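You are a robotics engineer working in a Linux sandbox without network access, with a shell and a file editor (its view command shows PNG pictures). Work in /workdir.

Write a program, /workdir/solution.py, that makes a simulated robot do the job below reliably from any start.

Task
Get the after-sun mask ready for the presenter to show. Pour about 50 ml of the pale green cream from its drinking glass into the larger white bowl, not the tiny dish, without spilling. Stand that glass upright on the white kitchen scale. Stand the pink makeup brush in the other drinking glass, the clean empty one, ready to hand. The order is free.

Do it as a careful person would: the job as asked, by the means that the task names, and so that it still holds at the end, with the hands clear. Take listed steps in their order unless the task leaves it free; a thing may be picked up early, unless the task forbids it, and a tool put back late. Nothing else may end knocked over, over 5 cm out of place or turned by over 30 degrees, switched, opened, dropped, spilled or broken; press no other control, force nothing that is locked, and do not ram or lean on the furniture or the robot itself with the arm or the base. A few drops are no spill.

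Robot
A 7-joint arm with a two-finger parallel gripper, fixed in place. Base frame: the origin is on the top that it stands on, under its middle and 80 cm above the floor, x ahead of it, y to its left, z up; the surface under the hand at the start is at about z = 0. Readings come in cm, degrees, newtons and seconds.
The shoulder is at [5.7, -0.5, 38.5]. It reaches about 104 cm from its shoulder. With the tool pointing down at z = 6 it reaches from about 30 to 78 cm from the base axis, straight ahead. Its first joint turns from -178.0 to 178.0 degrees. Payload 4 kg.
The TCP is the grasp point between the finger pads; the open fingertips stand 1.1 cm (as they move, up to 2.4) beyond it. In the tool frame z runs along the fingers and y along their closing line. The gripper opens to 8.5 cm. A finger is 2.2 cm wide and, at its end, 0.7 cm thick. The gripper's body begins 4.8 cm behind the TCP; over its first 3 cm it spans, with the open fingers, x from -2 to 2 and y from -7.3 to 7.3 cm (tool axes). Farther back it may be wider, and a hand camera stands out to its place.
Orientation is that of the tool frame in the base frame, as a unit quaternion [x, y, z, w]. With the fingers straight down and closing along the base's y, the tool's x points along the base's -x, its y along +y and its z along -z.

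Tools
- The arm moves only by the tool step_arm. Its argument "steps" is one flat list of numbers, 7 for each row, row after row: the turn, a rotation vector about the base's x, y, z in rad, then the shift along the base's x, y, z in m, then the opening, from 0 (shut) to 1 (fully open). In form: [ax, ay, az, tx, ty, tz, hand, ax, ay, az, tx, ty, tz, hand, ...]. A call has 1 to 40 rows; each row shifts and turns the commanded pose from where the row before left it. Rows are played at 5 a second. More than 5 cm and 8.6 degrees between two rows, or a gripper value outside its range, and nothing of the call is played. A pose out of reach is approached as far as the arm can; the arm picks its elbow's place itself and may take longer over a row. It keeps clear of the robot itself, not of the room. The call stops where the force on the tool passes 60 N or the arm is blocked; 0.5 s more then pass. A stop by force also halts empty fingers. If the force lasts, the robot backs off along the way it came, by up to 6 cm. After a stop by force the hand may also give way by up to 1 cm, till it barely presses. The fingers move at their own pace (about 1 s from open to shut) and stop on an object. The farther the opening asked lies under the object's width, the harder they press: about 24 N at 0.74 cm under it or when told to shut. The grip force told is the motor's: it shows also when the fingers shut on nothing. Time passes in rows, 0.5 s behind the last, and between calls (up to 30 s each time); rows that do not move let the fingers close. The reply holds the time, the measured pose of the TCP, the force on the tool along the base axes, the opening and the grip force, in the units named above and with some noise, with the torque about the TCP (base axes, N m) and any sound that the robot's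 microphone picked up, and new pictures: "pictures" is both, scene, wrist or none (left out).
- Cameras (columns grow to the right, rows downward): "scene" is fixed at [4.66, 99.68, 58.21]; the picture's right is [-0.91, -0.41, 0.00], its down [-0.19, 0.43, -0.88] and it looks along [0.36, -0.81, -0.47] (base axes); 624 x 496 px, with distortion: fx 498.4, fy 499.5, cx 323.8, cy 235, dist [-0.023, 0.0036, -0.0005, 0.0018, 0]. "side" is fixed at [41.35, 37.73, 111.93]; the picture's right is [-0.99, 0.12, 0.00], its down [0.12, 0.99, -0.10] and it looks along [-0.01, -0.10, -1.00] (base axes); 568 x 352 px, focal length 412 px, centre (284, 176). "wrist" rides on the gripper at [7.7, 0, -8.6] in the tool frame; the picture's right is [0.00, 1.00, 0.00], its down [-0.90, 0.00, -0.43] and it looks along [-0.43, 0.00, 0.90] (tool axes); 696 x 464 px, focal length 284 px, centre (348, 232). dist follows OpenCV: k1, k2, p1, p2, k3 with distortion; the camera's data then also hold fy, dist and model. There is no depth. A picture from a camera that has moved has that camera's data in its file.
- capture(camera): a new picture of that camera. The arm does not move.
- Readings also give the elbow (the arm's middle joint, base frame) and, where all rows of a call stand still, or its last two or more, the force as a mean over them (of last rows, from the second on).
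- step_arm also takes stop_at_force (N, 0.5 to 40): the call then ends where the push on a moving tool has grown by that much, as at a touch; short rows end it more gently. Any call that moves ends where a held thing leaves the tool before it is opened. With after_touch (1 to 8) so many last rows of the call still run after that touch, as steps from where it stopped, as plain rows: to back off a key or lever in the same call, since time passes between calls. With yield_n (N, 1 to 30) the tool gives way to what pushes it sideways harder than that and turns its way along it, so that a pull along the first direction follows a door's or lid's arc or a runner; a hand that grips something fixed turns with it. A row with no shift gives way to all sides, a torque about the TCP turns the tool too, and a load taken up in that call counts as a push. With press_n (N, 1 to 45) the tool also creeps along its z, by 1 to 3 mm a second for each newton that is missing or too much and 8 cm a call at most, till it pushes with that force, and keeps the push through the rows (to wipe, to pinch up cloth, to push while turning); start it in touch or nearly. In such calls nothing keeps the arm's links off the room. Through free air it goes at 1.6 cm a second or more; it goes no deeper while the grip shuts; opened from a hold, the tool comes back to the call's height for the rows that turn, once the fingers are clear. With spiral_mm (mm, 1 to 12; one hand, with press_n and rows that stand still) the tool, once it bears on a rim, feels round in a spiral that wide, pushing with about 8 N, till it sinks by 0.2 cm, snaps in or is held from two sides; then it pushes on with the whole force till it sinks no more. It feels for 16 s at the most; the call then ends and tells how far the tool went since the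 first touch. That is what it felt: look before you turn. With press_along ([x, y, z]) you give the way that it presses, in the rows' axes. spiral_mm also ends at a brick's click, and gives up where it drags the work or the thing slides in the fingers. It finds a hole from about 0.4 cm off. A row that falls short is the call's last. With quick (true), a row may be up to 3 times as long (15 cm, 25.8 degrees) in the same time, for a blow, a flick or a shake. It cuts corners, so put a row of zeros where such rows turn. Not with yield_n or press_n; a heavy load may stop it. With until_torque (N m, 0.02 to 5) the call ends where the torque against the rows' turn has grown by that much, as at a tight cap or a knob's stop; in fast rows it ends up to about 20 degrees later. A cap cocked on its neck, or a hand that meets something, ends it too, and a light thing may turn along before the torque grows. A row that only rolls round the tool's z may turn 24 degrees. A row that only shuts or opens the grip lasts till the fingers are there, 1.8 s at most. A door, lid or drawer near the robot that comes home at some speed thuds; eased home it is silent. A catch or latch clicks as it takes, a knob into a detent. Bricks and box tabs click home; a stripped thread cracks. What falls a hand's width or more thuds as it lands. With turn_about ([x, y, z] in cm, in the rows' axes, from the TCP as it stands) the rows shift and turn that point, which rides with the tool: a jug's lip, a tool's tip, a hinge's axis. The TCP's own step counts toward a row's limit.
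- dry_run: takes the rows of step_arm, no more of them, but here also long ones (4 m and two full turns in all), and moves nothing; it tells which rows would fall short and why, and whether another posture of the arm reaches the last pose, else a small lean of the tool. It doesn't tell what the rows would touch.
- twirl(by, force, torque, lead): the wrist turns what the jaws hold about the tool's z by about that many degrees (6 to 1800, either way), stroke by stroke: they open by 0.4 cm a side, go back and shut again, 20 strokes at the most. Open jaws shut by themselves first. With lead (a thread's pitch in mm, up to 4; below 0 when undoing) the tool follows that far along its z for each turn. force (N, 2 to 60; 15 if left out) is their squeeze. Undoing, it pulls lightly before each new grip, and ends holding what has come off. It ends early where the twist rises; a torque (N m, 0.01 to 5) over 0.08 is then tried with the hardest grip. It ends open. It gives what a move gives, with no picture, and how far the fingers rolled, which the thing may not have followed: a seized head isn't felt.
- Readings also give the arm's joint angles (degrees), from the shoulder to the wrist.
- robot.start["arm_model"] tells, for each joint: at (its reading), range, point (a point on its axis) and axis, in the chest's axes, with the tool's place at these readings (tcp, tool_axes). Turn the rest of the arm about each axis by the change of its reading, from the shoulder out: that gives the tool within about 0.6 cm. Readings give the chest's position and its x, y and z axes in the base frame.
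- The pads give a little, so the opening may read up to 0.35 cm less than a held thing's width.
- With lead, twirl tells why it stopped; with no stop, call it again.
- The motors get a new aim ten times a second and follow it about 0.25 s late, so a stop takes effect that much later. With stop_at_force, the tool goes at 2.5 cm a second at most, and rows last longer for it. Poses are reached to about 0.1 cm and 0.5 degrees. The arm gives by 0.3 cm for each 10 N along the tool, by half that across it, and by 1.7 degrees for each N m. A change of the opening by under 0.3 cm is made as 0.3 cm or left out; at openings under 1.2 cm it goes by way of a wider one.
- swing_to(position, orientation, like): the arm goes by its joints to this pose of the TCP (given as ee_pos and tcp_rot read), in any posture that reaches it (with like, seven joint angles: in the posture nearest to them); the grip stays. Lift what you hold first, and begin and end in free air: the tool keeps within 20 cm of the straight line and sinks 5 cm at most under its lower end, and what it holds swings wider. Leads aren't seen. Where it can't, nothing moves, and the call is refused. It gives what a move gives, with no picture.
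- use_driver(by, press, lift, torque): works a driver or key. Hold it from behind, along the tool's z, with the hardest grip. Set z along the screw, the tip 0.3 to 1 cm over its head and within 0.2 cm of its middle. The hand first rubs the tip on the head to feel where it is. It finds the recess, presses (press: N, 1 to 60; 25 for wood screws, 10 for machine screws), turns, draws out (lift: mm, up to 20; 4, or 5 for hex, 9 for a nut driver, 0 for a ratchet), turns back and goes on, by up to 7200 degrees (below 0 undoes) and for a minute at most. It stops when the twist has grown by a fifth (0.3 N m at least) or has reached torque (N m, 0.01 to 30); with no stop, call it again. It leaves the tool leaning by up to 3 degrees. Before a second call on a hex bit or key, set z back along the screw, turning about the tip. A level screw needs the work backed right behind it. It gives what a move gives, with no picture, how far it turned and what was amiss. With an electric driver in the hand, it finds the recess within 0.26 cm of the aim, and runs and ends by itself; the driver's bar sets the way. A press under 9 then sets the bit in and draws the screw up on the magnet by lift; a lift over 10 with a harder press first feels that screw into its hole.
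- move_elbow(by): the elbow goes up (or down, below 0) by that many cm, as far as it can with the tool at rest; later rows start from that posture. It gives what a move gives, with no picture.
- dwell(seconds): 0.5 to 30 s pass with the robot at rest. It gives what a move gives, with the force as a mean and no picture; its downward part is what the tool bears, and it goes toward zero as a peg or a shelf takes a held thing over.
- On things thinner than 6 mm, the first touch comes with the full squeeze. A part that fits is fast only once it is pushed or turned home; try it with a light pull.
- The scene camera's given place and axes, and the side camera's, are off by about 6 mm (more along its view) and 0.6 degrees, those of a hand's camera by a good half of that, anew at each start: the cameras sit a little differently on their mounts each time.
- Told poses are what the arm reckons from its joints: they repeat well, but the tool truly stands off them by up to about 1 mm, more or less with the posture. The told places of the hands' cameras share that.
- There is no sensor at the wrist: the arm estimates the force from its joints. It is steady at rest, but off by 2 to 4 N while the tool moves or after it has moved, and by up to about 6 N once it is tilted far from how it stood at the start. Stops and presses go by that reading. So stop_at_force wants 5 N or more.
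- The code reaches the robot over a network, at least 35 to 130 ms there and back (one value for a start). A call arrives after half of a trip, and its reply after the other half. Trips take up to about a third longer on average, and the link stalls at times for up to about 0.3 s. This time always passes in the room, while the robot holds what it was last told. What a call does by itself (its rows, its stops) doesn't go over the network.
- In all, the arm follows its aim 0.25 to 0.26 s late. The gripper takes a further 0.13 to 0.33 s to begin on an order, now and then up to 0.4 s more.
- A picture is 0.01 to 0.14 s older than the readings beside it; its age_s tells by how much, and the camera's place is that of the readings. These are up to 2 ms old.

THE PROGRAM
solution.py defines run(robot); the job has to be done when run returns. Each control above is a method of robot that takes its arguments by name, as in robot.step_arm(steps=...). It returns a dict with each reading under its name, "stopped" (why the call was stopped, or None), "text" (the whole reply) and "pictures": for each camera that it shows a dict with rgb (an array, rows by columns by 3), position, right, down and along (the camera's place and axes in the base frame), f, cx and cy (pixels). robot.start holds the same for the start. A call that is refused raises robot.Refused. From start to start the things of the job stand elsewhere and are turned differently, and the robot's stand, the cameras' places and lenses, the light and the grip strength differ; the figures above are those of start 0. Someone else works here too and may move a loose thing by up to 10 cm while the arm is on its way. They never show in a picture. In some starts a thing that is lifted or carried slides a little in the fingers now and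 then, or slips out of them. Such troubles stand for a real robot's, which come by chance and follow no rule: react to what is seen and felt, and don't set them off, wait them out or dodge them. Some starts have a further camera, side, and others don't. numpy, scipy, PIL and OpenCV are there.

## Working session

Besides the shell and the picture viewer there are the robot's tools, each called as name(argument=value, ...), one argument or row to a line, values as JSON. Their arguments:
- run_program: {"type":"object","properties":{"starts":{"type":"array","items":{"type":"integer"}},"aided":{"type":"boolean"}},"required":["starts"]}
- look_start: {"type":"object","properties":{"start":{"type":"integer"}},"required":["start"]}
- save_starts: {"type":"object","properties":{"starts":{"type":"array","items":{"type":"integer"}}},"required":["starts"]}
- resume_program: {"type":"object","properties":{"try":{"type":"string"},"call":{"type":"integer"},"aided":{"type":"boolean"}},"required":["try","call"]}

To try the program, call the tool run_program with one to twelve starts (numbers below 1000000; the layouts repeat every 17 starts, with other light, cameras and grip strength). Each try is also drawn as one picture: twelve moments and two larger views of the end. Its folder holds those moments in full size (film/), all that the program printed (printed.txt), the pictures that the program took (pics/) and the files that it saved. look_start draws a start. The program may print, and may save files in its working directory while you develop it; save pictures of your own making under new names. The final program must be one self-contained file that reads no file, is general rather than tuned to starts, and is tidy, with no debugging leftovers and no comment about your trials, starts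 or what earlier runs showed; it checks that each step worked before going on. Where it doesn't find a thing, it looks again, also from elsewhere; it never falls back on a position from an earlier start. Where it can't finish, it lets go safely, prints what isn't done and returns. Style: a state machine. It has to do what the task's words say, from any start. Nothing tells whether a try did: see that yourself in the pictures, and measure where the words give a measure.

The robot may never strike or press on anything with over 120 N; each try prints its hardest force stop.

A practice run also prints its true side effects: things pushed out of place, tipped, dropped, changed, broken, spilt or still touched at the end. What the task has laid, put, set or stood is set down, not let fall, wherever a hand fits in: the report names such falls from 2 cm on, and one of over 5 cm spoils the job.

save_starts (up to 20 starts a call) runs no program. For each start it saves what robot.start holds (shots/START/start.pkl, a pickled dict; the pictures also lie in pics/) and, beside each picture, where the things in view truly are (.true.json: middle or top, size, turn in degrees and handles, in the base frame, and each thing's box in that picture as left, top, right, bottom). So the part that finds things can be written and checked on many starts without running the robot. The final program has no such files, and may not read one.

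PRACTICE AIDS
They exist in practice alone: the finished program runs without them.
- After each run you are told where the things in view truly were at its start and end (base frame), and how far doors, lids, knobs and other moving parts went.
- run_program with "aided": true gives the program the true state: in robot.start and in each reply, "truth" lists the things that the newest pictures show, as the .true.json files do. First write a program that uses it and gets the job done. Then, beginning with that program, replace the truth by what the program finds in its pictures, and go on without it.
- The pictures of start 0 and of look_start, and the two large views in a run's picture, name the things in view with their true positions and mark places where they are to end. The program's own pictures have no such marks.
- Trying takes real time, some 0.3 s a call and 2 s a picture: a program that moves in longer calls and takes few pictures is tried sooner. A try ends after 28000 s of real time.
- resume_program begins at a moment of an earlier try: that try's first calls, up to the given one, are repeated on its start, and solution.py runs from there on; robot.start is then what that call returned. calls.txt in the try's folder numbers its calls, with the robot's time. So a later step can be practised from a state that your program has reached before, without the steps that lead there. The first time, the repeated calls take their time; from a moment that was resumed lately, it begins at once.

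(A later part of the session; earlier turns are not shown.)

run_program(
  starts=[1,2,3],
  aided=true,
)

```text
start 1: the program ran to its end; ended at 310 s after 145 calls; force stops 0; side effects: none; picture: runs/006_start1/film.png
truly, at the start (base frame, cm): glass of mask cream middle [32.6, 11.8, 4.6], turned -31.0 degrees; mixing bowl middle [20.4, 24.5, 3.4], turned -46.0 degrees; kitchen scale pan top [53.2, 48.6, 1.8], turned -135.0 degrees; makeup brush middle [40.9, 38.0, 1.6], turned 141.0 degrees; tumbler middle [51.5, 27.4, 4.6], turned 61.0 degrees; kitchen scale tare button middle [42.0, 52.0, 1.9], slid to -0.0 (shut 0.0, open 0.2); kitchen scale middle [52.0, 49.9, 0.9], turned -135.0 degrees
truly, at the end (base frame, cm): glass of mask cream middle [53.2, 48.7, 6.4], turned -77.0 degrees; mixing bowl middle [20.4, 24.5, 3.4], turned -46.0 degrees; kitchen scale pan top [53.2, 48.6, 1.8], turned -135.0 degrees; makeup brush middle [52.6, 29.3, 9.0], turned -118.0 degrees; tumbler middle [51.5, 27.4, 4.6], turned 61.0 degrees; kitchen scale tare button middle [42.0, 52.0, 1.9], slid to -0.0 (shut 0.0, open 0.2); kitchen scale middle [52.0, 49.9, 0.9], turned -135.0 degrees
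truly, parts that move: kitchen scale tare button slides from 0 (shut) to 2 (open) mm: -0 at the start, -0 to -0 on the way, -0 at the end; after sun lotion pump bottle pump slides from 0 (shut) to 13 (open) mm: -0 at the start, -0 to -0 on the way, -0 at the end; touchpad slides from 0 (shut) to 1 (open) mm: -0 at the start, -0 to -0 on the way, -0 at the end; fn key slides from 0 (shut) to 1 (open) mm: -0 at the start, -0 to -0 on the way, -0 at the end; alt key slides from 0 (shut) to 1 (open) mm: -0 at the start, -0 to -0 on the way, -0 at the end; ctrl key slides from 0 (shut) to 1 (open) mm: -0 at the start, -0 to -0 on the way, -0 at the end; space key slides from 0 (shut) to 1 (open) mm: -0 at the start, -0 to -0 on the way, -0 at the end
 
waited 168.2 w 7.63 22.2 [-1.1 -0.   0.7] [22.3, 27.9, 15.3] 104 q [-32, 87, -41, 124, 154, -35, 86] 
back 176.2 w 7.63 22.2 [-1.1 -0.   0.7] [22.4, 28.4, 15.1] 0 q [22, 63, -9, 94, 151, -81, -20] 
reach True
carried 183.3 w 7.63 22.3 [-1.1  0.   0.7] [53.3, 48.6, 15.2] 1 q [26, 60, -18, 113, 15, -53, 14] 
down 187.7 w 7.63 22.1 [-1.2  0.   0.7] [53.3, 48.6, 6.4] 0 q [27, 73, -16, 107, 17, -59, 16] 
open 189.1 w 8.53 0.0 [-1.1  0.   0.7] [53.4, 48.7, 6.4] 0 q [27, 73, -16, 107, 17, -59, 16] 
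in 204.7 w 8.53 0.1 [-1.2 -0.   0.6] [53.4, 48.7, 6.4] 0 q [27, 73, -16, 107, 16, -59, 16] 
grasp 206.8 w 7.63 22.7 [-1.1  0.   0.7] [53.5, 48.7, 6.4] 0 q [27, 73, -16, 107, 16, -59, 16] 
lift 209.4 w 7.63 22.7 [-1.1  0.   0.6] [53.5, 48.8, 15.2] 0 q [26, 60, -18, 112, 14, -52, 15] 
pour plan 110 1
reach True
carried 216.3 w 7.63 22.5 [-1.1 -0.   0.6] [22.5, 28.4, 15.1] 0 q [20, 63, -12, 94, 153, -80, -22] 
reach True
75 222.4 w 7.63 23.0 [-1.2 -0.1  0.7] [23.4, 29.6, 15.5] 75 q [-18, 70, -39, 122, 148, -37, 54] 
TILT110 230.2 w 7.63 22.2 [-1.1 -0.   0.6] [22.0, 27.5, 15.6] 110 q [-35, 89, -40, 123, 154, -36, 92] 
waited 238.1 w 7.63 22.3 [-1.1 -0.   0.6] [22.0, 27.5, 15.6] 110 q [-35, 89, -40, 123, 154, -36, 92] 
back 246.0 w 7.63 22.6 [-1.1  0.   0.6] [22.6, 28.4, 15.1] 0 q [22, 63, -8, 94, 150, -81, -20] 
reach True
carried 253.1 w 7.63 23.1 [-1.1 -0.   0.7] [53.2, 48.7, 15.2] 1 q [27, 60, -16, 113, 15, -53, 12] 
down 257.4 w 7.63 23.3 [-1.1 -0.   0.7] [53.2, 48.7, 6.4] 0 q [28, 73, -15, 108, 17, -60, 14] 
open 258.7 w 8.53 0.1 [-1.1 -0.   0.7] [53.2, 48.7, 6.4] 0 q [28, 73, -15, 107, 17, -60, 14] 
brush lean -10
swing True
bpre 275.5 w 3.49 0.0 [-3.6  0.   8.8] [40.9, 38.0, 1.6] 0 q [53, 49, 4, 92, 12, 39, -99] 
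bin 279.1 w 3.49 0.1 [-2.1 -0.   0.9] [40.9, 38.0, 1.6] 0 q [54, 58, 4, 92, 13, 31, -102] 
bgrasp 280.9 w 1.37 22.6 [-2.1 -0.   0.9] [40.9, 38.0, 1.6] 0 q [54, 58, 4, 92, 13, 31, -102] 
blift 285.1 w 1.37 21.8 [-2.   0.   0.9] [41.0, 37.9, 25.6] 0 q [52, 35, 1, 84, 10, 61, -95] 
swing True 30
bover 293.2 w 1.37 23.0 [-2.2  0.   0.9] [53.5, 30.9, 27.8] 62 q [7, 40, -2, 128, 56, -64, -9] 
brest 300.7 w 1.37 23.2 [-2.2 -0.1  0.9] [52.6, 29.3, 9.0] 62 q [6, 72, 0, 122, 53, -80, 11] 
bopen 302.3 w 3.56 0.0 [-2.2 -0.1  0.9] [52.6, 29.3, 9.0] 63 q [6, 72, 0, 122, 53, -80, 11] 
bback 304.7 w 3.56 0.1 [-2.2 -0.1  8.9] [52.6, 29.3, 9.0] 63 q [-2, 70, 6, 130, 63, -85, 16] 
end 306.2 w 3.56 0.1 [-13.6   0.1  12.7] [52.6, 29.3, 9.0] 63 q [-2, 48, 6, 137, 67, -77, 2]

start 2: the program ran to its end; ended at 293 s after 145 calls; force stops 0; side effects: none; picture: runs/006_start2/film.png
truly, at the start (base frame, cm): glass of mask cream middle [43.6, 20.9, 4.6], turned -61.0 degrees; mixing bowl middle [34.9, 38.8, 3.4], turned 131.0 degrees; kitchen scale pan top [60.3, 55.7, 1.8], turned -135.0 degrees; makeup brush middle [52.0, 45.5, 1.6], turned -52.0 degrees; tumbler middle [64.0, 34.4, 4.6], turned 88.0 degrees
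truly, at the end (base frame, cm): glass of mask cream middle [60.3, 55.9, 6.4], turned -106.0 degrees; mixing bowl middle [34.9, 38.8, 3.4], turned 131.0 degrees; kitchen scale pan top [60.3, 55.7, 1.8], turned -135.0 degrees; makeup brush middle [65.3, 36.1, 9.0], turned -129.0 degrees; tumbler middle [64.0, 34.4, 4.6], turned 88.0 degrees; kitchen scale tare button middle [49.1, 59.1, 1.9], slid to -0.0 (shut 0.0, open 0.2); kitchen scale middle [59.0, 56.9, 0.9], turned -135.0 degrees; after sun lotion pump bottle pump middle [77.8, 59.4, 19.8], slid to -0.0 (shut 0.0, open 1.3)
truly, parts that move: kitchen scale tare button slides from 0 (shut) to 2 (open) mm: -0 at the start, -0 to -0 on the way, -0 at the end; after sun lotion pump bottle pump slides from 0 (shut) to 13 (open) mm: -0 at the start, -0 to -0 on the way, -0 at the end; touchpad slides from 0 (shut) to 1 (open) mm: -0 at the start, -0 to -0 on the way, -0 at the end; ctrl key slides from 0 (shut) to 1 (open) mm: -0 at the start, -0 to -0 on the way, -0 at the end; fn key slides from 0 (shut) to 1 (open) mm: -0 at the start, -0 to -0 on the way, -0 at the end; alt key slides from 0 (shut) to 1 (open) mm: -0 at the start, -0 to -0 on the way, -0 at the end; space key slides from 0 (shut) to 1 (open) mm: -0 at the start, -0 to -0 on the way, -0 at the end; menu key slides from 0 (shut) to 1 (open) mm: -0 at the start, -0 to -0 on the way, -0 at the end
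 118, 76, -76, 122] 
waited 154.7 w 7.65 37.3 [-1.  -0.   0.6] [38.1, 41.1, 15.4] 104 q [13, 71, -4, 118, 76, -76, 122] 
back 162.5 w 7.59 37.4 [-1.  -0.   0.6] [38.5, 41.3, 15.2] 1 q [28, 70, 10, 70, 121, -93, -32] 
reach True
carried 167.0 w 7.53 34.0 [-1.  -0.   0.6] [60.3, 55.8, 15.3] 2 q [33, 65, 3, 82, 63, -47, -34] 
down 171.3 w 7.53 34.1 [-1.   0.   0.6] [60.4, 55.8, 6.5] 2 q [33, 76, 3, 76, 58, -50, -27] 
open 172.7 w 8.52 0.1 [-0.9  0.   0.6] [60.4, 55.8, 6.4] 0 q [32, 76, 3, 76, 58, -50, -27] 
in 187.7 w 8.52 0.1 [-1.1  0.1  0.6] [60.4, 55.9, 6.4] 0 q [38, 76, 13, 77, 54, -55, -32] 
grasp 189.7 w 7.56 36.9 [-1.1  0.1  0.7] [60.4, 55.9, 6.4] 0 q [38, 76, 13, 77, 54, -55, -32] 
lift 192.7 w 7.71 36.7 [-3.   0.   0.9] [60.4, 55.3, 13.3] 9 q [38, 66, 14, 82, 60, -53, -39] 
pour plan 90 1
reach True
carried 197.2 w 7.65 32.7 [-2.   0.   1.2] [38.4, 41.5, 14.2] 5 q [33, 70, 18, 69, 115, -98, -29] 
reach True
75 203.2 w 7.65 33.1 [-2.  -0.   1.3] [40.5, 42.8, 15.0] 76 q [26, 60, 10, 112, 84, -73, 73] 
TILT110 210.9 w 7.65 33.1 [-2.   0.   1.3] [38.4, 41.6, 16.0] 112 q [20, 74, 5, 119, 74, -90, 128] 
waited 218.6 w 7.65 33.4 [-2.   0.   1.3] [38.4, 41.6, 16.0] 112 q [20, 74, 5, 119, 74, -90, 128] 
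back 226.3 w 7.65 32.9 [-2.   0.   1.3] [38.4, 41.4, 14.1] 4 q [32, 71, 17, 69, 116, -98, -30] 
reach True
carried 231.0 w 7.65 32.8 [-2.   0.1  1.3] [60.3, 56.0, 14.1] 5 q [38, 66, 12, 82, 60, -52, -38] 
down 234.9 w 7.59 30.9 [-1.5 -0.   1.2] [60.4, 56.1, 7.1] 5 q [38, 74, 12, 78, 56, -54, -33] 
open 236.3 w 8.52 0.1 [-2.2 -0.   1.2] [60.3, 55.9, 6.4] 0 q [38, 75, 12, 78, 56, -54, -33] 
brush lean -20
swing True
bpre 258.4 w 3.51 0.0 [-4.8  0.   8.1] [52.0, 45.5, 1.6] 0 q [36, 64, -1, 58, -22, 60, 103] 
bin 261.8 w 3.51 0.0 [-1.9  0.   0.7] [52.0, 45.5, 1.6] 0 q [36, 71, -2, 58, -22, 53, 105] 
bgrasp 263.6 w 1.35 38.0 [-1.9 -0.   0.7] [51.9, 45.5, 1.6] 1 q [36, 71, -2, 58, -22, 53, 105] 
blift 267.6 w 1.35 37.7 [-1.9 -0.   0.8] [52.0, 45.5, 25.5] 1 q [37, 53, 0, 51, -21, 77, 96] 
swing True 20
bover 276.4 w 1.35 37.9 [-1.9 -0.1  0.8] [66.6, 37.7, 27.8] 62 q [17, 52, -2, 110, 35, -65, -9] 
brest 283.8 w 1.35 37.2 [-2.5  0.   0.7] [65.3, 36.0, 9.0] 64 q [16, 78, -1, 102, 34, -81, 0] 
bopen 285.7 w 3.51 0.1 [-2.5 -0.1  0.7] [65.3, 36.1, 9.0] 63 q [16, 78, -1, 102, 34, -81, 0] 
bback 287.9 w 3.51 0.0 [-2.1 -0.1  8.9] [65.3, 36.1, 9.0] 63 q [11, 77, 2, 114, 39, -92, 6] 
end 289.4 w 3.51 0.0 [-13.9   0.2  10.6] [65.3, 36.1, 9.0] 63 q [11, 59, 2, 123, 40, -84, 0]

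start 3: the program ran to its end; ended at 307 s after 145 calls; force stops 0; side effects: none; picture: runs/006_start3/film.png
truly, at the start (base frame, cm): glass of mask cream middle [34.6, 13.2, 4.6], turned -4.0 degrees; mixing bowl middle [40.9, 43.0, 3.4], turned -116.0 degrees; kitchen scale pan top [63.8, 59.2, 1.8], turned -135.0 degrees; makeup brush middle [63.8, 32.8, 1.6], turned 142.0 degrees; tumbler middle [77.0, 46.6, 4.6], turned 148.0 degrees
truly, at the end (base frame, cm): glass of mask cream middle [63.8, 59.4, 6.4], turned -19.0 degrees; mixing bowl middle [40.9, 43.0, 3.4], turned -116.0 degrees; kitchen scale pan top [63.8, 59.2, 1.8], turned -135.0 degrees; makeup brush middle [70.0, 33.6, 0.6], turned 74.0 degrees; tumbler middle [77.0, 46.6, 4.6], turned 148.0 degrees; kitchen scale tare button middle [52.6, 62.7, 1.9], slid to -0.0 (shut 0.0, open 0.2); kitchen scale middle [62.6, 60.5, 0.9], turned -135.0 degrees; after sun lotion pump bottle pump middle [81.3, 62.9, 19.8], slid to -0.0 (shut 0.0, open 1.3); after sun lotion pump bottle middle [80.6, 62.2, 8.9], turned -135.0 degrees; pink rugby ball middle [78.6, 23.7, 5.2], turned -132.0 degrees
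truly, parts that move: kitchen scale tare button slides from 0 (shut) to 2 (open) mm: -0 at the start, -0 to -0 on the way, -0 at the end; after sun lotion pump bottle pump slides from 0 (shut) to 13 (open) mm: -0 at the start, -0 to -0 on the way, -0 at the end; body mask box lid turns from 0 (shut) to 170 (open) degrees: -0 at the start, -0 to -0 on the way, -0 at the end; touchpad slides from 0 (shut) to 1 (open) mm: -0 at the start, -0 to -0 on the way, -0 at the end; alt key slides from 0 (shut) to 1 (open) mm: -0 at the start, -0 to -0 on the way, -0 at the end; fn key slides from 0 (shut) to 1 (open) mm: -0 at the start, -0 to -0 on the way, -0 at the end; ctrl key slides from 0 (shut) to 1 (open) mm: -0 at the start, -0 to -0 on the way, -0 at the end; shift key slides from 0 (shut) to 1 (open) mm: -0 at the start, -0 to -0 on the way, -0 at the end
 7.59 42.3 [-1.  -0.   0.7] [44.2, 45.2, 15.3] 104 q [-16, 91, -54, 107, 93, -22, 120] 
back 173.1 w 7.59 42.6 [-1.   0.   0.7] [44.6, 45.4, 15.3] 0 q [22, 77, -8, 49, 132, -92, -49] 
reach True
carried 178.6 w 7.59 43.2 [-1.   0.   0.7] [63.9, 59.3, 15.3] 0 q [23, 75, -15, 57, 102, -42, -57] 
down 183.2 w 7.59 43.3 [-1.1 -0.   0.7] [63.9, 59.4, 6.4] 0 q [24, 85, -15, 51, 100, -42, -52] 
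open 185.4 w 8.51 0.1 [-0.8  0.1  0.6] [63.9, 59.4, 6.4] 0 q [24, 85, -15, 51, 99, -42, -51] 
in 200.8 w 8.51 0.0 [-1.2 -0.   0.7] [63.9, 59.6, 6.4] 0 q [24, 85, -15, 50, 100, -42, -52] 
grasp 202.9 w 7.59 42.3 [-1.2 -0.   0.8] [63.9, 59.6, 6.4] 0 q [24, 85, -15, 51, 100, -42, -52] 
lift 205.5 w 7.59 42.7 [-1.2  0.   0.7] [63.9, 59.6, 15.1] 0 q [23, 75, -15, 57, 102, -41, -57] 
pour plan 90 1
reach True
carried 210.2 w 7.59 42.5 [-1.1  0.1  0.8] [44.6, 45.4, 15.0] 0 q [21, 78, -9, 49, 133, -91, -49] 
reach True
75 216.4 w 7.59 42.6 [-1.2  0.   0.8] [46.0, 46.3, 15.5] 75 q [-2, 71, -38, 98, 111, -33, 57] 
TILT110 224.5 w 7.59 42.8 [-1.1  0.   0.8] [43.7, 45.0, 15.7] 110 q [-18, 95, -55, 108, 91, -23, 131] 
waited 232.3 w 7.59 43.4 [-1.1  0.   0.8] [43.7, 45.0, 15.7] 110 q [-18, 95, -55, 108, 91, -23, 131] 
back 240.2 w 7.59 42.9 [-1.2  0.   0.8] [44.6, 45.4, 15.0] 0 q [22, 78, -8, 48, 132, -92, -50] 
reach True
carried 245.0 w 7.59 42.9 [-1.2 -0.1  0.8] [63.8, 59.4, 14.9] 0 q [23, 75, -15, 57, 102, -42, -57] 
down 249.4 w 7.59 43.0 [-1.2 -0.1  0.7] [63.8, 59.4, 6.4] 0 q [23, 85, -15, 51, 99, -41, -51] 
open 250.6 w 8.51 0.2 [-1.2 -0.   0.7] [63.8, 59.4, 6.4] 0 q [23, 85, -15, 52, 99, -41, -51] 
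brush lean -20
swing True
bpre 272.2 w 3.52 0.1 [-4.7  0.1  8.3] [63.8, 32.8, 1.6] 0 q [38, 63, 3, 61, 21, 53, -88] 
bin 275.6 w 3.52 0.1 [ 1.8 -4.4  3.2] [70.0, 33.6, 0.6] 160 q [39, 70, 4, 60, 22, 46, -90] 
bgrasp 277.4 w 0.0 33.6 [ 1.7 -4.4  3.2] [70.0, 33.6, 0.6] 160 q [39, 70, 4, 60, 22, 46, -90] 
blift 281.7 w 0.0 32.8 [-6.5 -4.4 25.7] [70.0, 33.6, 0.6] 160 q [37, 52, 1, 53, 20, 70, -81] 
swing True 10
bover 288.3 w 0.0 32.8 [-31.4   4.9 -13.5] [70.0, 33.6, 0.6] 160 q [28, 63, 0, 75, 21, -42, -14] 
brest 296.1 w 0.0 33.7 [-12.7   4.5 -14.2] [70.0, 33.6, 0.6] 160 q [28, 84, 0, 68, 19, -55, -9] 
bopen 297.9 w 3.48 0.0 [-12.7   4.6 -14.2] [70.0, 33.6, 0.6] 160 q [28, 84, 0, 68, 19, -55, -9] 
bback 300.4 w 3.48 0.1 [-12.8   4.7  -6.2] [70.0, 33.6, 0.6] 160 q [25, 78, 0, 87, 19, -68, -5] 
end 302.1 w 3.48 0.1 [-24.5   4.7  -4.5] [70.0, 33.6, 0.6] 160 q [25, 63, 0, 95, 21, -61, -8]
```

```bash
cd /workdir; ls; ls dev runs runs/006_start1
```

```text
dev
lay.py
pics
runs
shots
solution.py
start0
dev:
base.py
crop.py
exp2.py
exp_pour.py
mont.py
p1_core.py
p3_plan.py
vis.py

runs:
002_start0
003_start0
004_start0
005_start0
006_start1
006_start2
006_start3

runs/006_start1:
b_back.pkl
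b_end.pkl
b_end_s.pkl
b_grasp.pkl
b_hover.pkl
b_lift.pkl
b_open.pkl
b_over.pkl
b_over0.pkl
b_pre.pkl
b_rest.pkl
bowl_end.pkl
calls.txt
film
film.png
grasp0.pkl
grasp1.pkl
grasp2.pkl
grasp3.pkl
held0.pkl
held1.pkl
held2.pkl
held3.pkl
hover0.pkl
hover1.pkl
hover2.pkl
hover3.pkl
p0_0.pkl
p0_00.pkl
p0_1.pkl
p0_75.pkl
p0_back.pkl
p0_s.pkl
p1_0.pkl
p1_00.pkl
p1_1.pkl
p1_75.pkl
p1_back.pkl
p1_s.pkl
p2_0.pkl
p2_00.pkl
p2_1.pkl
p2_75.pkl
p2_back.pkl
p2_s.pkl
pics
pre0.pkl
pre1.pkl
pre2.pkl
pre3.pkl
printed.txt
s0.pkl
s1.pkl
s2.pkl
s_scene.pkl
solution.py
w0.pkl
w1.pkl
w2.pkl
w3.pkl
```

```bash
cd /workdir; cat dev/p1_core.py; cat dev/p3_plan.py
```

```text
import math

import cv2
import numpy as np
from scipy import ndimage, optimize
from scipy.spatial.transform import Rotation

# Lengths are in cm and angles in degrees. A pose is (position, rotation matrix).
UP = np.array([0.0, 0.0, 1.0])

GLASS_HEIGHT, GLASS_RADIUS, GLASS_FOOT_RADIUS, GLASS_FLOOR = 9.2, 3.95, 3.45, 1.5
BOWL_HEIGHT, BOWL_RADIUS = 6.8, 7.5
SCALE_HEIGHT = 1.8
BRUSH_LENGTH, BRUSH_AXIS_HEIGHT = 17.3, 1.55

SHOULDER = np.array([6.0, 0.0, 38.5])
UPPER_ARM, FOREARM, HAND_LENGTH = 42.1, 31.4, 30.95
JOINT_LIMITS = np.array([175.0, 126.0, 175.0, 145.0, 175.0, 117.0, 175.0])
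FULL_OPENING = 8.5


class Trouble(Exception):
    """A step did not work out as planned."""


# ---------------------------------------------------------------- geometry

def heading(azimuth):
    return np.array([math.cos(math.radians(azimuth)), math.sin(math.radians(azimuth)), 0.0])


def azimuth_of(vector):
    return math.degrees(math.atan2(vector[1], vector[0]))


def bearing(point):
    """The direction in which a point lies from the arm's own axis."""
    return azimuth_of(np.asarray(point)[:2] - SHOULDER[:2])


def wrapped(angle):
    return (angle + 180.0) % 360.0 - 180.0


def unit(vector):
    return vector / np.linalg.norm(vector)


def at_height(point, z):
    return np.array([point[0], point[1], z])


def turn(axis, angle):
    return Rotation.from_rotvec(unit(axis) * math.radians(angle)).as_matrix()


def turn_onto(a, b):
    """The shortest rotation that takes direction a to direction b."""
    return Rotation.align_vectors([b], [a])[0].as_matrix()


def angle_between(a, b):
    return math.degrees(math.acos(np.clip(unit(a) @ unit(b), -1.0, 1.0)))


def tool_rotation(azimuth, lean):
    """Fingers leaning from straight down toward the azimuth, with the camera on that side."""
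    c, s = math.cos(math.radians(lean)), math.sin(math.radians(lean))
    x, z = heading(azimuth) * c + UP * s, heading(azimuth) * s - UP * c
    return np.column_stack([x, np.cross(z, x), z])


def shifted(pose, offset):
    return pose[0] + offset, pose[1]


def backed(pose, distance):
    return shifted(pose, -distance * pose[1][:, 2])


def between(start, end, step, step_angle):
    """Evenly spaced poses after start, up to and including end."""
    rotation = Rotation.from_matrix(end[1] @ start[1].T).as_rotvec()
    count = max(1, math.ceil(max(np.linalg.norm(end[0] - start[0]) / step,
                                 math.degrees(np.linalg.norm(rotation)) / step_angle) - 1e-6))
    return [(start[0] + (end[0] - start[0]) * k / count,
             Rotation.from_rotvec(rotation * k / count).as_matrix() @ start[1])
            for k in range(1, count + 1)]


def through(start, poses, step, step_angle):
    path = [start]
    for pose in poses:
        path += between(path[-1], pose, step, step_angle)
    return path[1:]


def posture(pose, bend):
    """Joint angles for a pose with the elbow up and the wrist bent one way (+1) or the other (-1).

    Also gives the elbow's place, and by how much the wrist lies within the arm's span.
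    """
    to_wrist = pose[0] - HAND_LENGTH * pose[1][:, 2] - SHOULDER
    distance = np.linalg.norm(to_wrist)
    slack = min(distance - 25.0, UPPER_ARM + FOREARM - distance)
    distance = np.clip(distance, 20.0, UPPER_ARM + FOREARM - 0.01)
    along = unit(to_wrist)
    q1 = math.atan2(along[1], along[0])
    q2 = math.acos(along[2]) - math.acos(
        (UPPER_ARM ** 2 + distance ** 2 - FOREARM ** 2) / (2 * UPPER_ARM * distance))
    q4 = math.acos((distance ** 2 - UPPER_ARM ** 2 - FOREARM ** 2) / (2 * UPPER_ARM * FOREARM))
    forearm = Rotation.from_euler("ZY", [q1, q2 + q4]).as_matrix()
    m = forearm.T @ pose[1] @ np.diag([-1.0, -1.0, 1.0])
    q5 = -math.atan2(bend * m[1, 2], bend * m[0, 2])
    q6 = bend * math.acos(np.clip(m[2, 2], -1.0, 1.0))
    q7 = -math.atan2(bend * m[2, 1], -bend * m[2, 0])
    elbow = SHOULDER + UPPER_ARM * (heading(math.degrees(q1)) * math.sin(q2) + UP * math.cos(q2))
    return np.degrees([q1, q2, 0.0, q4, q5, q6, q7]), elbow, slack


# ---------------------------------------------------------------- the arm

class Arm:
    """Moves the tool through poses and keeps its newest readings."""

    def __init__(self, robot):
        self.robot = robot
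        self.reply = robot.start
        self.opening = 1.0

    @property
    def pose(self):
        return np.array(self.reply["ee_pos"], float), Rotation.from_quat(self.reply["tcp_rot"]).as_matrix()

    @property
    def width(self):
        return self.reply["gripper_width"]

    @property
    def stopped(self):
        return self.reply["stopped"]

    def rows(self, poses):
        steps, last = [], self.pose
        for pose in poses:
            steps += [*Rotation.from_matrix(pose[1] @ last[1].T).as_rotvec(),
                      *(pose[0] - last[0]) / 100.0, self.opening]
            last = pose
        return [float(value) for value in steps]

    def follow(self, poses, touch=None):
        """Play closely spaced poses. Returns whether the last one was reached."""
        options = {} if touch is None else {"stop_at_force": touch}
        steps = self.rows(poses)
        for first in range(0, len(steps), 280):
            self.reply = self.robot.step_arm(steps=steps[first:first + 280], **options)
            if self.stopped:
                return False
        return self.is_at(poses[-1])

    def is_at(self, pose):
        position, rotation = self.pose
        off = math.degrees(Rotation.from_matrix(pose[1] @ rotation.T).magnitude())
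        return np.linalg.norm(pose[0] - position) < 1.0 and off < 3.0

    def move(self, *poses, step=3.0, step_angle=7.0, touch=None):
        return self.follow(through(self.pose, poses, step, step_angle), touch)

    def can_reach(self, poses):
        return "fall short" not in self.robot.dry_run(steps=self.rows(poses))["text"]

    def swing(self, pose, bend):
        """Go by the joints to a pose in free air. Returns whether it was reached."""
        like = np.clip(posture(pose, bend)[0], 1 - JOINT_LIMITS, JOINT_LIMITS - 1)
        try:
            self.reply = self.robot.swing_to(position=pose[0].tolist(), like=like.tolist(),
                                             orientation=Rotation.from_matrix(pose[1]).as_quat().tolist())
        except self.robot.Refused:
            return False
        return self.is_at(pose)

    def set_opening(self, width):
        self.opening = float(np.clip(width / FULL_OPENING, 0.0, 1.0))
        self.reply = self.robot.step_arm(steps=([0.0] * 6 + [self.opening]) * 2)

    def wait(self, seconds):
        self.reply = self.robot.dwell(seconds=seconds)


# ---------------------------------------------------------------- planning

GLASS_LEAN = 65.0       # the fingers' lean from straight down while they hold the glass upright
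GRIP_BELOW_RIM = 3.25
APPROACH = 8.0          # the last stretch to a grasp, along the fingers
CARRY_RIM_HEIGHT = GLASS_HEIGHT + 10.5
LIP_ANGLE = 70.0        # where the cream leaves the rim: this far round from the side away from the hand
LIP_HEIGHT = 10.5
STEEPEST_TILT = 128.0
BRUSH_GRIP = 10.8       # from the handle's end to the middle of the ferrule
BRUSH_OPENING = 3.5
BRUSH_REST_LEAN = 28.0
LOW_CLUTTER = 3.0       # flat things up to this high may lie anywhere

# Spheres (x, y, z, radius) in the tool frame that cover the hand behind the fingers, and its camera.
HAND_SPHERES = np.array([
    [0, 5.2, -6.5, 2.1], [0, -5.2, -6.5, 2.1], [0, 4.5, -9, 2.1], [0, -4.5, -9, 2.1], [0, 0, -7, 2.1],
    [0, 0, -11, 4.1], [0, 0, -15, 4.2], [-4.2, 0, -11, 2.0], [-4.2, 0, -13, 2.0],
    [7.9, 0, -9.8, 2.3], [5.5, 0, -12, 1.8], [5.5, 3, -19, 2.4], [5.5, -3, -19, 2.4],
    [0, 0, -20, 4.3], [0, 0, -25, 4.5], [0, 0, -31, 5.8]], float)
PLATE_MIDDLE, PLATE_HALF_SIZE, PLATE_TOP = np.array([1.5, 3.8]), np.array([10.8, 17.5]), 10.0
ROBOT_POSTS = [(6.0, 0.0, 5.5, 44.0), (-5.0, 16.5, 4.5, 150.0)]


def finger_spheres(width):
    y, reach = width / 2, 1.1 + 1.3 * (1 - (width / FULL_OPENING) ** 2)
    return np.array([[x, side * (y + out), reach - back, radius] for side in (-1, 1) for x in (-0.6, 0.6)
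                     for out, back, radius in ((0.4, 0.5, 0.5), (0.6, 2.2, 0.7), (1.1, 4.2, 1.1))])


def clearance(poses, spheres, posts):
    """The least gap between the tool's spheres and the robot's stand or upright posts (x, y, radius, top)."""
    points = np.concatenate([position + spheres[:, :3] @ rotation.T for position, rotation in poses])
    posts = np.vstack([ROBOT_POSTS, *posts])
    aside = np.linalg.norm(points[:, None, :2] - posts[None, :, :2], axis=2) - posts[:, 2]
    off_plate = np.abs(points[:, :2] - PLATE_MIDDLE) - PLATE_HALF_SIZE
    aside = np.column_stack([aside, np.linalg.norm(np.maximum(off_plate, 0), axis=1)])
    above = points[:, 2:] - np.append(posts[:, 3], PLATE_TOP)
    gaps = np.hypot(np.maximum(aside, 0), np.maximum(above, 0)) + np.minimum(np.maximum(aside, above), 0)
    return float((gaps.min(axis=1) - np.tile(spheres[:, 3], len(poses))).min())


def strain(poses, bend):
    """How near the poses bring the arm to the ends of its span and of its wrist joints: 0 is at ease."""
    worst = 0.0
    for pose in poses:
        joints, _, slack = posture(pose, bend)
        margins = (JOINT_LIMITS - np.abs(joints))[4:]
        worst = max(worst, (7.0 - slack) / 6.0, ((28.0 - margins) / 25.0).max())
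    return worst


def rank(options):
    """Sort options (gap, strain, bother, plan), best first, and leave out those that would touch something."""
    def cost(option):
        gap, effort, bother, _ = option
        return 1.5 * (max(0.0, 3.5 - gap) / 3.0) ** 2 + effort ** 2 + bother
    return [option[3] for option in sorted(options, key=cost) if option[0] > 0.3 and option[1] < 1.3]


class HeldGlass:
    """The glass in the tool frame: the middle of its rim, and its axis from foot to rim."""

    def __init__(self, rim, axis):
        self.rim, self.axis = np.asarray(rim, float), unit(np.asarray(axis, float))
        ahead = unit(np.cross([0.0, -1.0, 0.0], self.axis))
        self.frame = np.column_stack([ahead, np.cross(self.axis, ahead), self.axis])

    @classmethod
    def as_planned(cls):
        axis = tool_rotation(0.0, GLASS_LEAN).T @ UP
        return cls(axis * GRIP_BELOW_RIM, axis)

    def spheres(self):
        ring = np.array([heading(angle) for angle in range(0, 360, 30)]) @ self.frame.T
        points = [self.rim - depth * self.axis + radius * ring for depth, radius in
                  ((0.0, GLASS_RADIUS), (GLASS_HEIGHT / 2, 3.7), (GLASS_HEIGHT, GLASS_FOOT_RADIUS))]
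        return np.column_stack([np.concatenate(points), np.full(36, 0.1)])

    def pose(self, rim, rotation):
        rotation = rotation @ self.frame.T
        return rim - rotation @ self.rim, rotation

    def upright(self, place, rim_height, azimuth):
        """The tool's pose with the glass upright over a place and the hand pointing along the azimuth."""
        return self.pose(at_height(place, rim_height), turn(UP, azimuth))

    def pouring(self, bowl, azimuth, side, tilt):
        """The tool's pose with the glass tipped to one side and its lip over the middle of the bowl."""
        way = heading(azimuth + side * LIP_ANGLE)
        tipping = turn(np.cross(UP, way), tilt)
        height = max(LIP_HEIGHT, LIP_HEIGHT + GLASS_HEIGHT * math.cos(math.radians(tilt)) * 1.0)
        lip = at_height(bowl, height) - 0.5 * way
        return self.pose(lip - tipping @ way * GLASS_RADIUS, tipping @ turn(UP, azimuth))


def glass_grasps(place, base, posts, hint):
    """Azimuths from which the hand can take, or leave, a glass that stands at a place on a base that high."""
    glass, spheres, options = HeldGlass.as_planned(), np.vstack([HAND_SPHERES, finger_spheres(FULL_OPENING)]), []
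    for swing in range(-130, 131, 10):
        azimuth = bearing(place) + swing
        grasp = glass.upright(place, base + GLASS_HEIGHT, azimuth)
        poses = [grasp, backed(grasp, APPROACH / 2), backed(grasp, APPROACH),
                 shifted(backed(grasp, APPROACH), 14 * UP), shifted(grasp, 10 * UP)]
        options.append((clearance(poses, spheres, posts), strain(poses, -1),
                        abs(swing - hint) / 300.0, azimuth))
    return rank(options)


def pour_plans(glass, bowl, posts, hint):
    """Pairs of the hand's azimuth and the side to tip to."""
    spheres, options = np.vstack([HAND_SPHERES, glass.spheres()]), []
    for swing in range(-120, 121, 10):
        azimuth = bearing(bowl) + swing
        for side in (-1, 1):
            poses = [glass.pouring(bowl, azimuth, side, tilt) for tilt in np.linspace(0, STEEPEST_TILT, 9)]
            options.append((clearance(poses, spheres, posts), strain(poses, -1),
                            abs(swing - hint) / 300.0, (azimuth, side)))
    return rank(options)


def carry_path(glass, start, start_azimuth, end, end_azimuth):
    """Poses that keep the glass upright on an arc round the arm's axis."""
    reach = [np.linalg.norm(np.asarray(point)[:2] - SHOULDER[:2]) for point in (start, end)]
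    first = bearing(start)
    sweep = wrapped(bearing(end) - first)
    swings = wrapped(start_azimuth - first), wrapped(end_azimuth - bearing(end))
    poses = []
    for share in np.linspace(0, 1, 7):
        direction = first + share * sweep
        place = SHOULDER + heading(direction) * np.interp(share, [0, 1], reach)
        poses.append(glass.upright(place, CARRY_RIM_HEIGHT, direction + np.interp(share, [0, 1], swings)))
    return poses


class HeldBrush:
    """The brush in the tool frame: the end of its handle, and its axis from there to the bristles."""

    def __init__(self, tip, axis):
        self.tip, self.axis = np.asarray(tip, float), unit(np.asarray(axis, float))
        ahead = unit(np.cross([0.0, -1.0, 0.0], self.axis))
        self.frame = np.column_stack([ahead, np.cross(self.axis, ahead), self.axis])

    def standing(self, tip, azimuth, lean):
        """The tool's pose with the handle's end at tip and the brush leaning along the azimuth."""
        rotation = turn(UP, azimuth) @ turn(np.array([0.0, 1.0, 0.0]), lean) @ self.frame.T
        return tip - rotation @ self.tip, rotation

    def insertion(self, tumbler, azimuth):
        """Poses over the tumbler, in its mouth and at rest in it."""
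        return [self.standing(at_height(tumbler, height) - back * heading(azimuth), azimuth, BRUSH_REST_LEAN)
                for height, back in ((GLASS_HEIGHT + 5.0, 0.0), (GLASS_HEIGHT - 1.0, 0.0), (GLASS_FLOOR, 1.9))]


def brush_grasp(tip, azimuth, lean):
    """The tool's pose on the ferrule of a lying brush, with the camera on the bristles' side."""
    rotation = tool_rotation(azimuth, -lean)
    height = 0.35 + 2.4 * math.cos(math.radians(lean)) + 1.1 * abs(math.sin(math.radians(lean)))
    ferrule = at_height(tip, BRUSH_AXIS_HEIGHT) + BRUSH_GRIP * heading(azimuth)
    return ferrule + rotation[:, 2] * (height - BRUSH_AXIS_HEIGHT) / rotation[2, 2], rotation


def brush_grasps(tip, azimuth, posts):
    options = []
    for lean in range(-20, 21, 5):
        grasp = brush_grasp(tip, azimuth, lean)
        poses = [grasp, shifted(grasp, 4 * UP), shifted(grasp, 12 * UP)]
        slack = min(posture(pose, 1)[2] for pose in poses)
        options.append((clearance(poses, HAND_SPHERES, posts), max(0.0, (7.0 - slack) / 6.0),
                        abs(lean - 10) / 100.0, lean))
    return rank(options)


def brush_rests(brush, tumbler, posts):
    """Azimuths along which the hand can stand the brush in the tumbler."""
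    options = []
    for swing in range(-90, 91, 10):
        azimuth = bearing(tumbler) + swing
        poses = brush.insertion(tumbler, azimuth)
        poses.append(backed(poses[-1], APPROACH))
        head = np.append(brush.tip + (BRUSH_LENGTH - 2.5) * brush.axis, 3.0)
        options.append((clearance(poses, np.vstack([HAND_SPHERES, head]), posts), strain(poses, -1),
                        abs(swing - 20) / 300.0, azimuth))
    return rank(options)
```

```bash
cd /workdir; cat dev/exp2.py; cat dev/mont.py dev/crop.py dev/vis.py
```

```text
import pickle
G='glass of mask cream'
def truth(o): return {t['name']:t for t in o['truth']}
def run(robot):
    arm=Arm(robot); K=truth(robot.start); n=[0]
    def snap(name,cam='wrist'):
        o=robot.capture(camera=cam); K.update(truth(o)); o['arm']={k:v for k,v in arm.reply.items() if k not in('pictures','truth')}
        pickle.dump(o,open(f'{name}.pkl','wb')); return o
    def C(name): t=K[name]; return np.array(t.get('centre',t.get('top')),float)
    def log(tag,name=G):
        o=arm.reply; K.update(truth(o)); p,R=arm.pose
        print(tag,o['time'],'w',o['gripper_width'],o['grip_force'],np.round(R.T@(C(name)-p),1),K[name]['centre'],K[name]['tilt'],'q',np.round(o['joint angles']).astype(int).tolist(),(o['stopped'] or '')[:60])
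    def posts(*skip):
        P=[]
        for nm,r,t in ((G,4,None),('mixing bowl',7.5,6.8),('tumbler',4,9.2),('pink rugby ball',8,10.4),('after sun lotion pump bottle',4.5,21)):
            if nm in K and nm not in skip: P.append((*C(nm)[:2],r,t or C(nm)[2]+4.6))
        return P
    def view(place,h,az,tilt=0):
        R=tool_rotation(az,25.5+tilt); return at_height(place,h)-R@np.array([7.7,0,-8.6]),R
    for k,(r,b,psi) in enumerate([(66,52,-70),(48,40,0),(52,26,70)]):
        P=view(SHOULDER+r*heading(b),48,b+psi)
        print('survey',arm.swing(P,1) if k==0 else arm.move(P,step=4,step_angle=8)); snap(f's{k}'); log('s')
    snap('s_scene','scene')
    glass=HeldGlass.as_planned(); st={}
    def pick(k,base):
        for attempt in range(3):
            g=C(G); az=glass_grasps(g,base,posts(G),80 if base==0 else 40)[0]; P=glass.upright(g,base+9.2,az); hover=shifted(backed(P,APPROACH),14*UP)
            arm.set_opening(9)
            if k==0 and attempt==0: print('swing',arm.swing(hover,-1),round(az-bearing(g)))
            else: arm.move(hover)
            snap(f'hover{k}'); P=glass.upright(C(G),base+9.2,az); arm.move(backed(P,APPROACH),step=2); snap(f'pre{k}')
            if np.linalg.norm(C(G)-g)>1: print('MOVED',g,C(G)); arm.move(hover); continue
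            arm.move(P,step=0.5,touch=9); log('in'); arm.set_opening(0); snap(f'grasp{k}'); log('grasp')
            ok=arm.move(glass.upright(g,CARRY_RIM_HEIGHT,az),step=1); log('lift'); st['az']=az
            if ok: return
            arm.set_opening(9); arm.move(hover); snap(f'dropped{k}'); log('DROPPED')
        raise Trouble
    def carry(to,az):
        path=carry_path(glass,C(G),st['az'],to,az); print('reach',arm.can_reach(path)); ok=arm.move(*path,step=1.6,step_angle=4); st['az']=az; log('carried')
        if not ok: snap('lost'); snap('lost_s','scene'); raise Trouble
    def weigh(k):
        S=C('kitchen scale pan'); az=glass_grasps(S,1.8,posts(G),40)[0]; carry(S,az); o=snap(f'held{k}')
        zf=K[G]['centre'][2]-4.6-3.4*math.sin(math.radians(K[G]['tilt']))
        arm.move(shifted(arm.pose,-(zf-1.8+0.15)*UP),step=0.5,touch=9); log('down'); arm.set_opening(9); log('open')
        arm.move(backed(arm.pose,APPROACH),step=1); arm.move(shifted(arm.pose,10*UP)); arm.move(view(S+5*heading(135)-3*heading(az),27,az)); snap(f'w{k}')
    pick(0,0); weigh(0)
    for k,tm in enumerate(ANG):
        pick(k+1,1.8); b=C('mixing bowl'); az,side=pour_plans(glass,b,posts(G),70)[0]; print('pour plan',round(az-bearing(b)),side)
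        carry(b-4.4*heading(az+side*LIP_ANGLE),az); snap(f'p{k}_00')
        if np.linalg.norm(C('mixing bowl')-b)>1: print('BOWL MOVED',b,C('mixing bowl')); b=C('mixing bowl'); arm.move(glass.pouring(b,az,side,0),step=1.5)
        pose=lambda t: glass.pouring(b,az,side,t)
        print('reach',arm.can_reach([pose(t) for t in np.linspace(0,STEEPEST_TILT,9)]))
        arm.follow([pose(t) for t in np.linspace(0,75,26)]); snap(f'p{k}_75'); log('75')
        arm.follow([pose(t) for t in np.arange(76,tm+.1,1)]); snap(f'p{k}_0'); log(f'TILT{tm}')
        arm.wait(7); snap(f'p{k}_1'); snap(f'p{k}_s','scene'); log('waited')
        arm.follow([pose(t) for t in np.linspace(tm,0,36)[1:]]); snap(f'p{k}_back'); log('back')
        weigh(k+1)
    B='makeup brush'
    def bpose(): 
        e=heading(K[B]['yaw']+180); return C(B)-8.65*e,K[B]['yaw']+180
    tip,az=bpose(); lean=brush_grasps(tip,az,posts())[0]; P=brush_grasp(tip,az,lean); print('brush lean',lean)
    arm.move(shifted(arm.pose,12*UP)); print('swing',arm.swing(shifted(P,24*UP),1)); arm.set_opening(BRUSH_OPENING); snap('b_hover')
    tip,az=bpose(); P=brush_grasp(tip,az,lean); arm.move(shifted(P,8*UP)); snap('b_pre'); log('bpre',B); tip,az=bpose(); P=brush_grasp(tip,az,lean)
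    arm.move(shifted(P,4*UP));arm.move(P,step=0.5,touch=9); log('bin',B); arm.set_opening(0); snap('b_grasp'); log('bgrasp',B)
    p,R=arm.pose; brush=HeldBrush(R.T@(tip-p),R.T@heading(az))
    arm.move(shifted(P,24*UP),step=1.5); snap('b_lift'); log('blift',B)
    t=C('tumbler'); taz=brush_rests(brush,t,posts('tumbler'))[0]; over,mouth,rest=brush.insertion(t,taz)
    print('swing',arm.swing(shifted(over,6*UP),-1),round(taz-bearing(t))); snap('b_over0'); log('bover',B)
    over,mouth,rest=brush.insertion(C('tumbler'),taz); arm.move(over); snap('b_over'); arm.move(mouth,shifted(rest,-0.1*UP),step=0.5,touch=8); snap('b_rest'); log('brest',B)
    arm.set_opening(BRUSH_OPENING); log('bopen',B); snap('b_open'); arm.move(backed(arm.pose,APPROACH),step=1); snap('b_back'); log('bback',B)
    arm.move(shifted(arm.pose,12*UP)); snap('b_end'); snap('b_end_s','scene'); log('end',B)
    arm.move(view(C('mixing bowl')+12*heading(45),42,100,-20)); snap('bowl_end')
import sys,pickle,numpy as np
from PIL import Image,ImageDraw
def load(f):
    if f.endswith('.pkl'):
        o=pickle.load(open(f,'rb')); p=o if 'rgb' in o else list(o['pictures'].values())[0]; return Image.fromarray(p['rgb'])
    return Image.open(f).convert('RGB')
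out,cols,sc=sys.argv[1],int(sys.argv[2]),float(sys.argv[3]); fs=sys.argv[4:]
ims=[load(f) for f in fs]; ims=[i.resize((int(i.width*sc),int(i.height*sc)),Image.LANCZOS) for i in ims]
w=max(i.width for i in ims);h=max(i.height for i in ims)
M=Image.new('RGB',(w*cols,h*((len(ims)+cols-1)//cols)))
for j,(i,f) in enumerate(zip(ims,fs)):
    ImageDraw.Draw(i).text((4,4),'/'.join(f.split('/')[-2:]),fill='red'); M.paste(i,(w*(j%cols),h*(j//cols)))
M.save(out)
import sys,pickle
from PIL import Image,ImageDraw
out,cols,sc=sys.argv[1],int(sys.argv[2]),float(sys.argv[3]); box=[int(v) for v in sys.argv[4].split(',')]; fs=sys.argv[5:]
def load(f):
    if f.endswith('.pkl'):
        o=pickle.load(open(f,'rb')); p=o if 'rgb' in o else list(o['pictures'].values())[0]; return Image.fromarray(p['rgb'])
    return Image.open(f).convert('RGB')
ims=[load(f).crop(box) for f in fs]; ims=[i.resize((int(i.width*sc),int(i.height*sc)),Image.BICUBIC) for i in ims]
w,h=ims[0].size
M=Image.new('RGB',(w*cols,h*((len(ims)+cols-1)//cols)))
for j,(i,f) in enumerate(zip(ims,fs)):
    ImageDraw.Draw(i).text((4,4),'/'.join(f.split('/')[-2:]),fill='red'); M.paste(i,(w*(j%cols),h*(j//cols)))
M.save(out)
import pickle,numpy as np,cv2
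from scipy import ndimage as ndi, optimize as opt
def load(f):
    o=pickle.load(open(f,'rb')); return o if 'rgb' in o else list(o['pictures'].values())[0]
def proj(c,P):
    d=np.asarray(P,float)-c['position']; z=d@c['along']; x=d@c['right']/z; y=d@c['down']/z
    if 'dist' in c:
        k1,k2,p1,p2,k3=c['dist']; r2=x*x+y*y; k=1+k1*r2+k2*r2*r2
        x,y=x*k+2*p1*x*y+p2*(r2+2*x*x), y*k+p1*(r2+2*y*y)+2*p2*x*y
    return np.stack([c['cx']+c['f']*x,c['cy']+c.get('fy',c['f'])*y],-1)
def samp(img,uv):
    return cv2.remap(img,uv[...,0].astype(np.float32),uv[...,1].astype(np.float32),cv2.INTER_LINEAR,borderMode=cv2.BORDER_REPLICATE)
def back(c,uv,z):
    uv=np.asarray(uv,float); d=c['along']+((uv[...,0]-c['cx'])/c['f'])[...,None]*c['right']+((uv[...,1]-c['cy'])/c['f'])[...,None]*c['down']
    return c['position']+d*((z-c['position'][2])/d[...,2])[...,None]
```

```bash
cd /workdir; python3 dev/mont.py /tmp/m.png 4 0.7 runs/006_start1/w{0,1,2,3}.pkl runs/006_start2/w{0,1,2,3}.pkl runs/006_start3/w{0,1,2,3}.pkl
```

```text
(no output)
```

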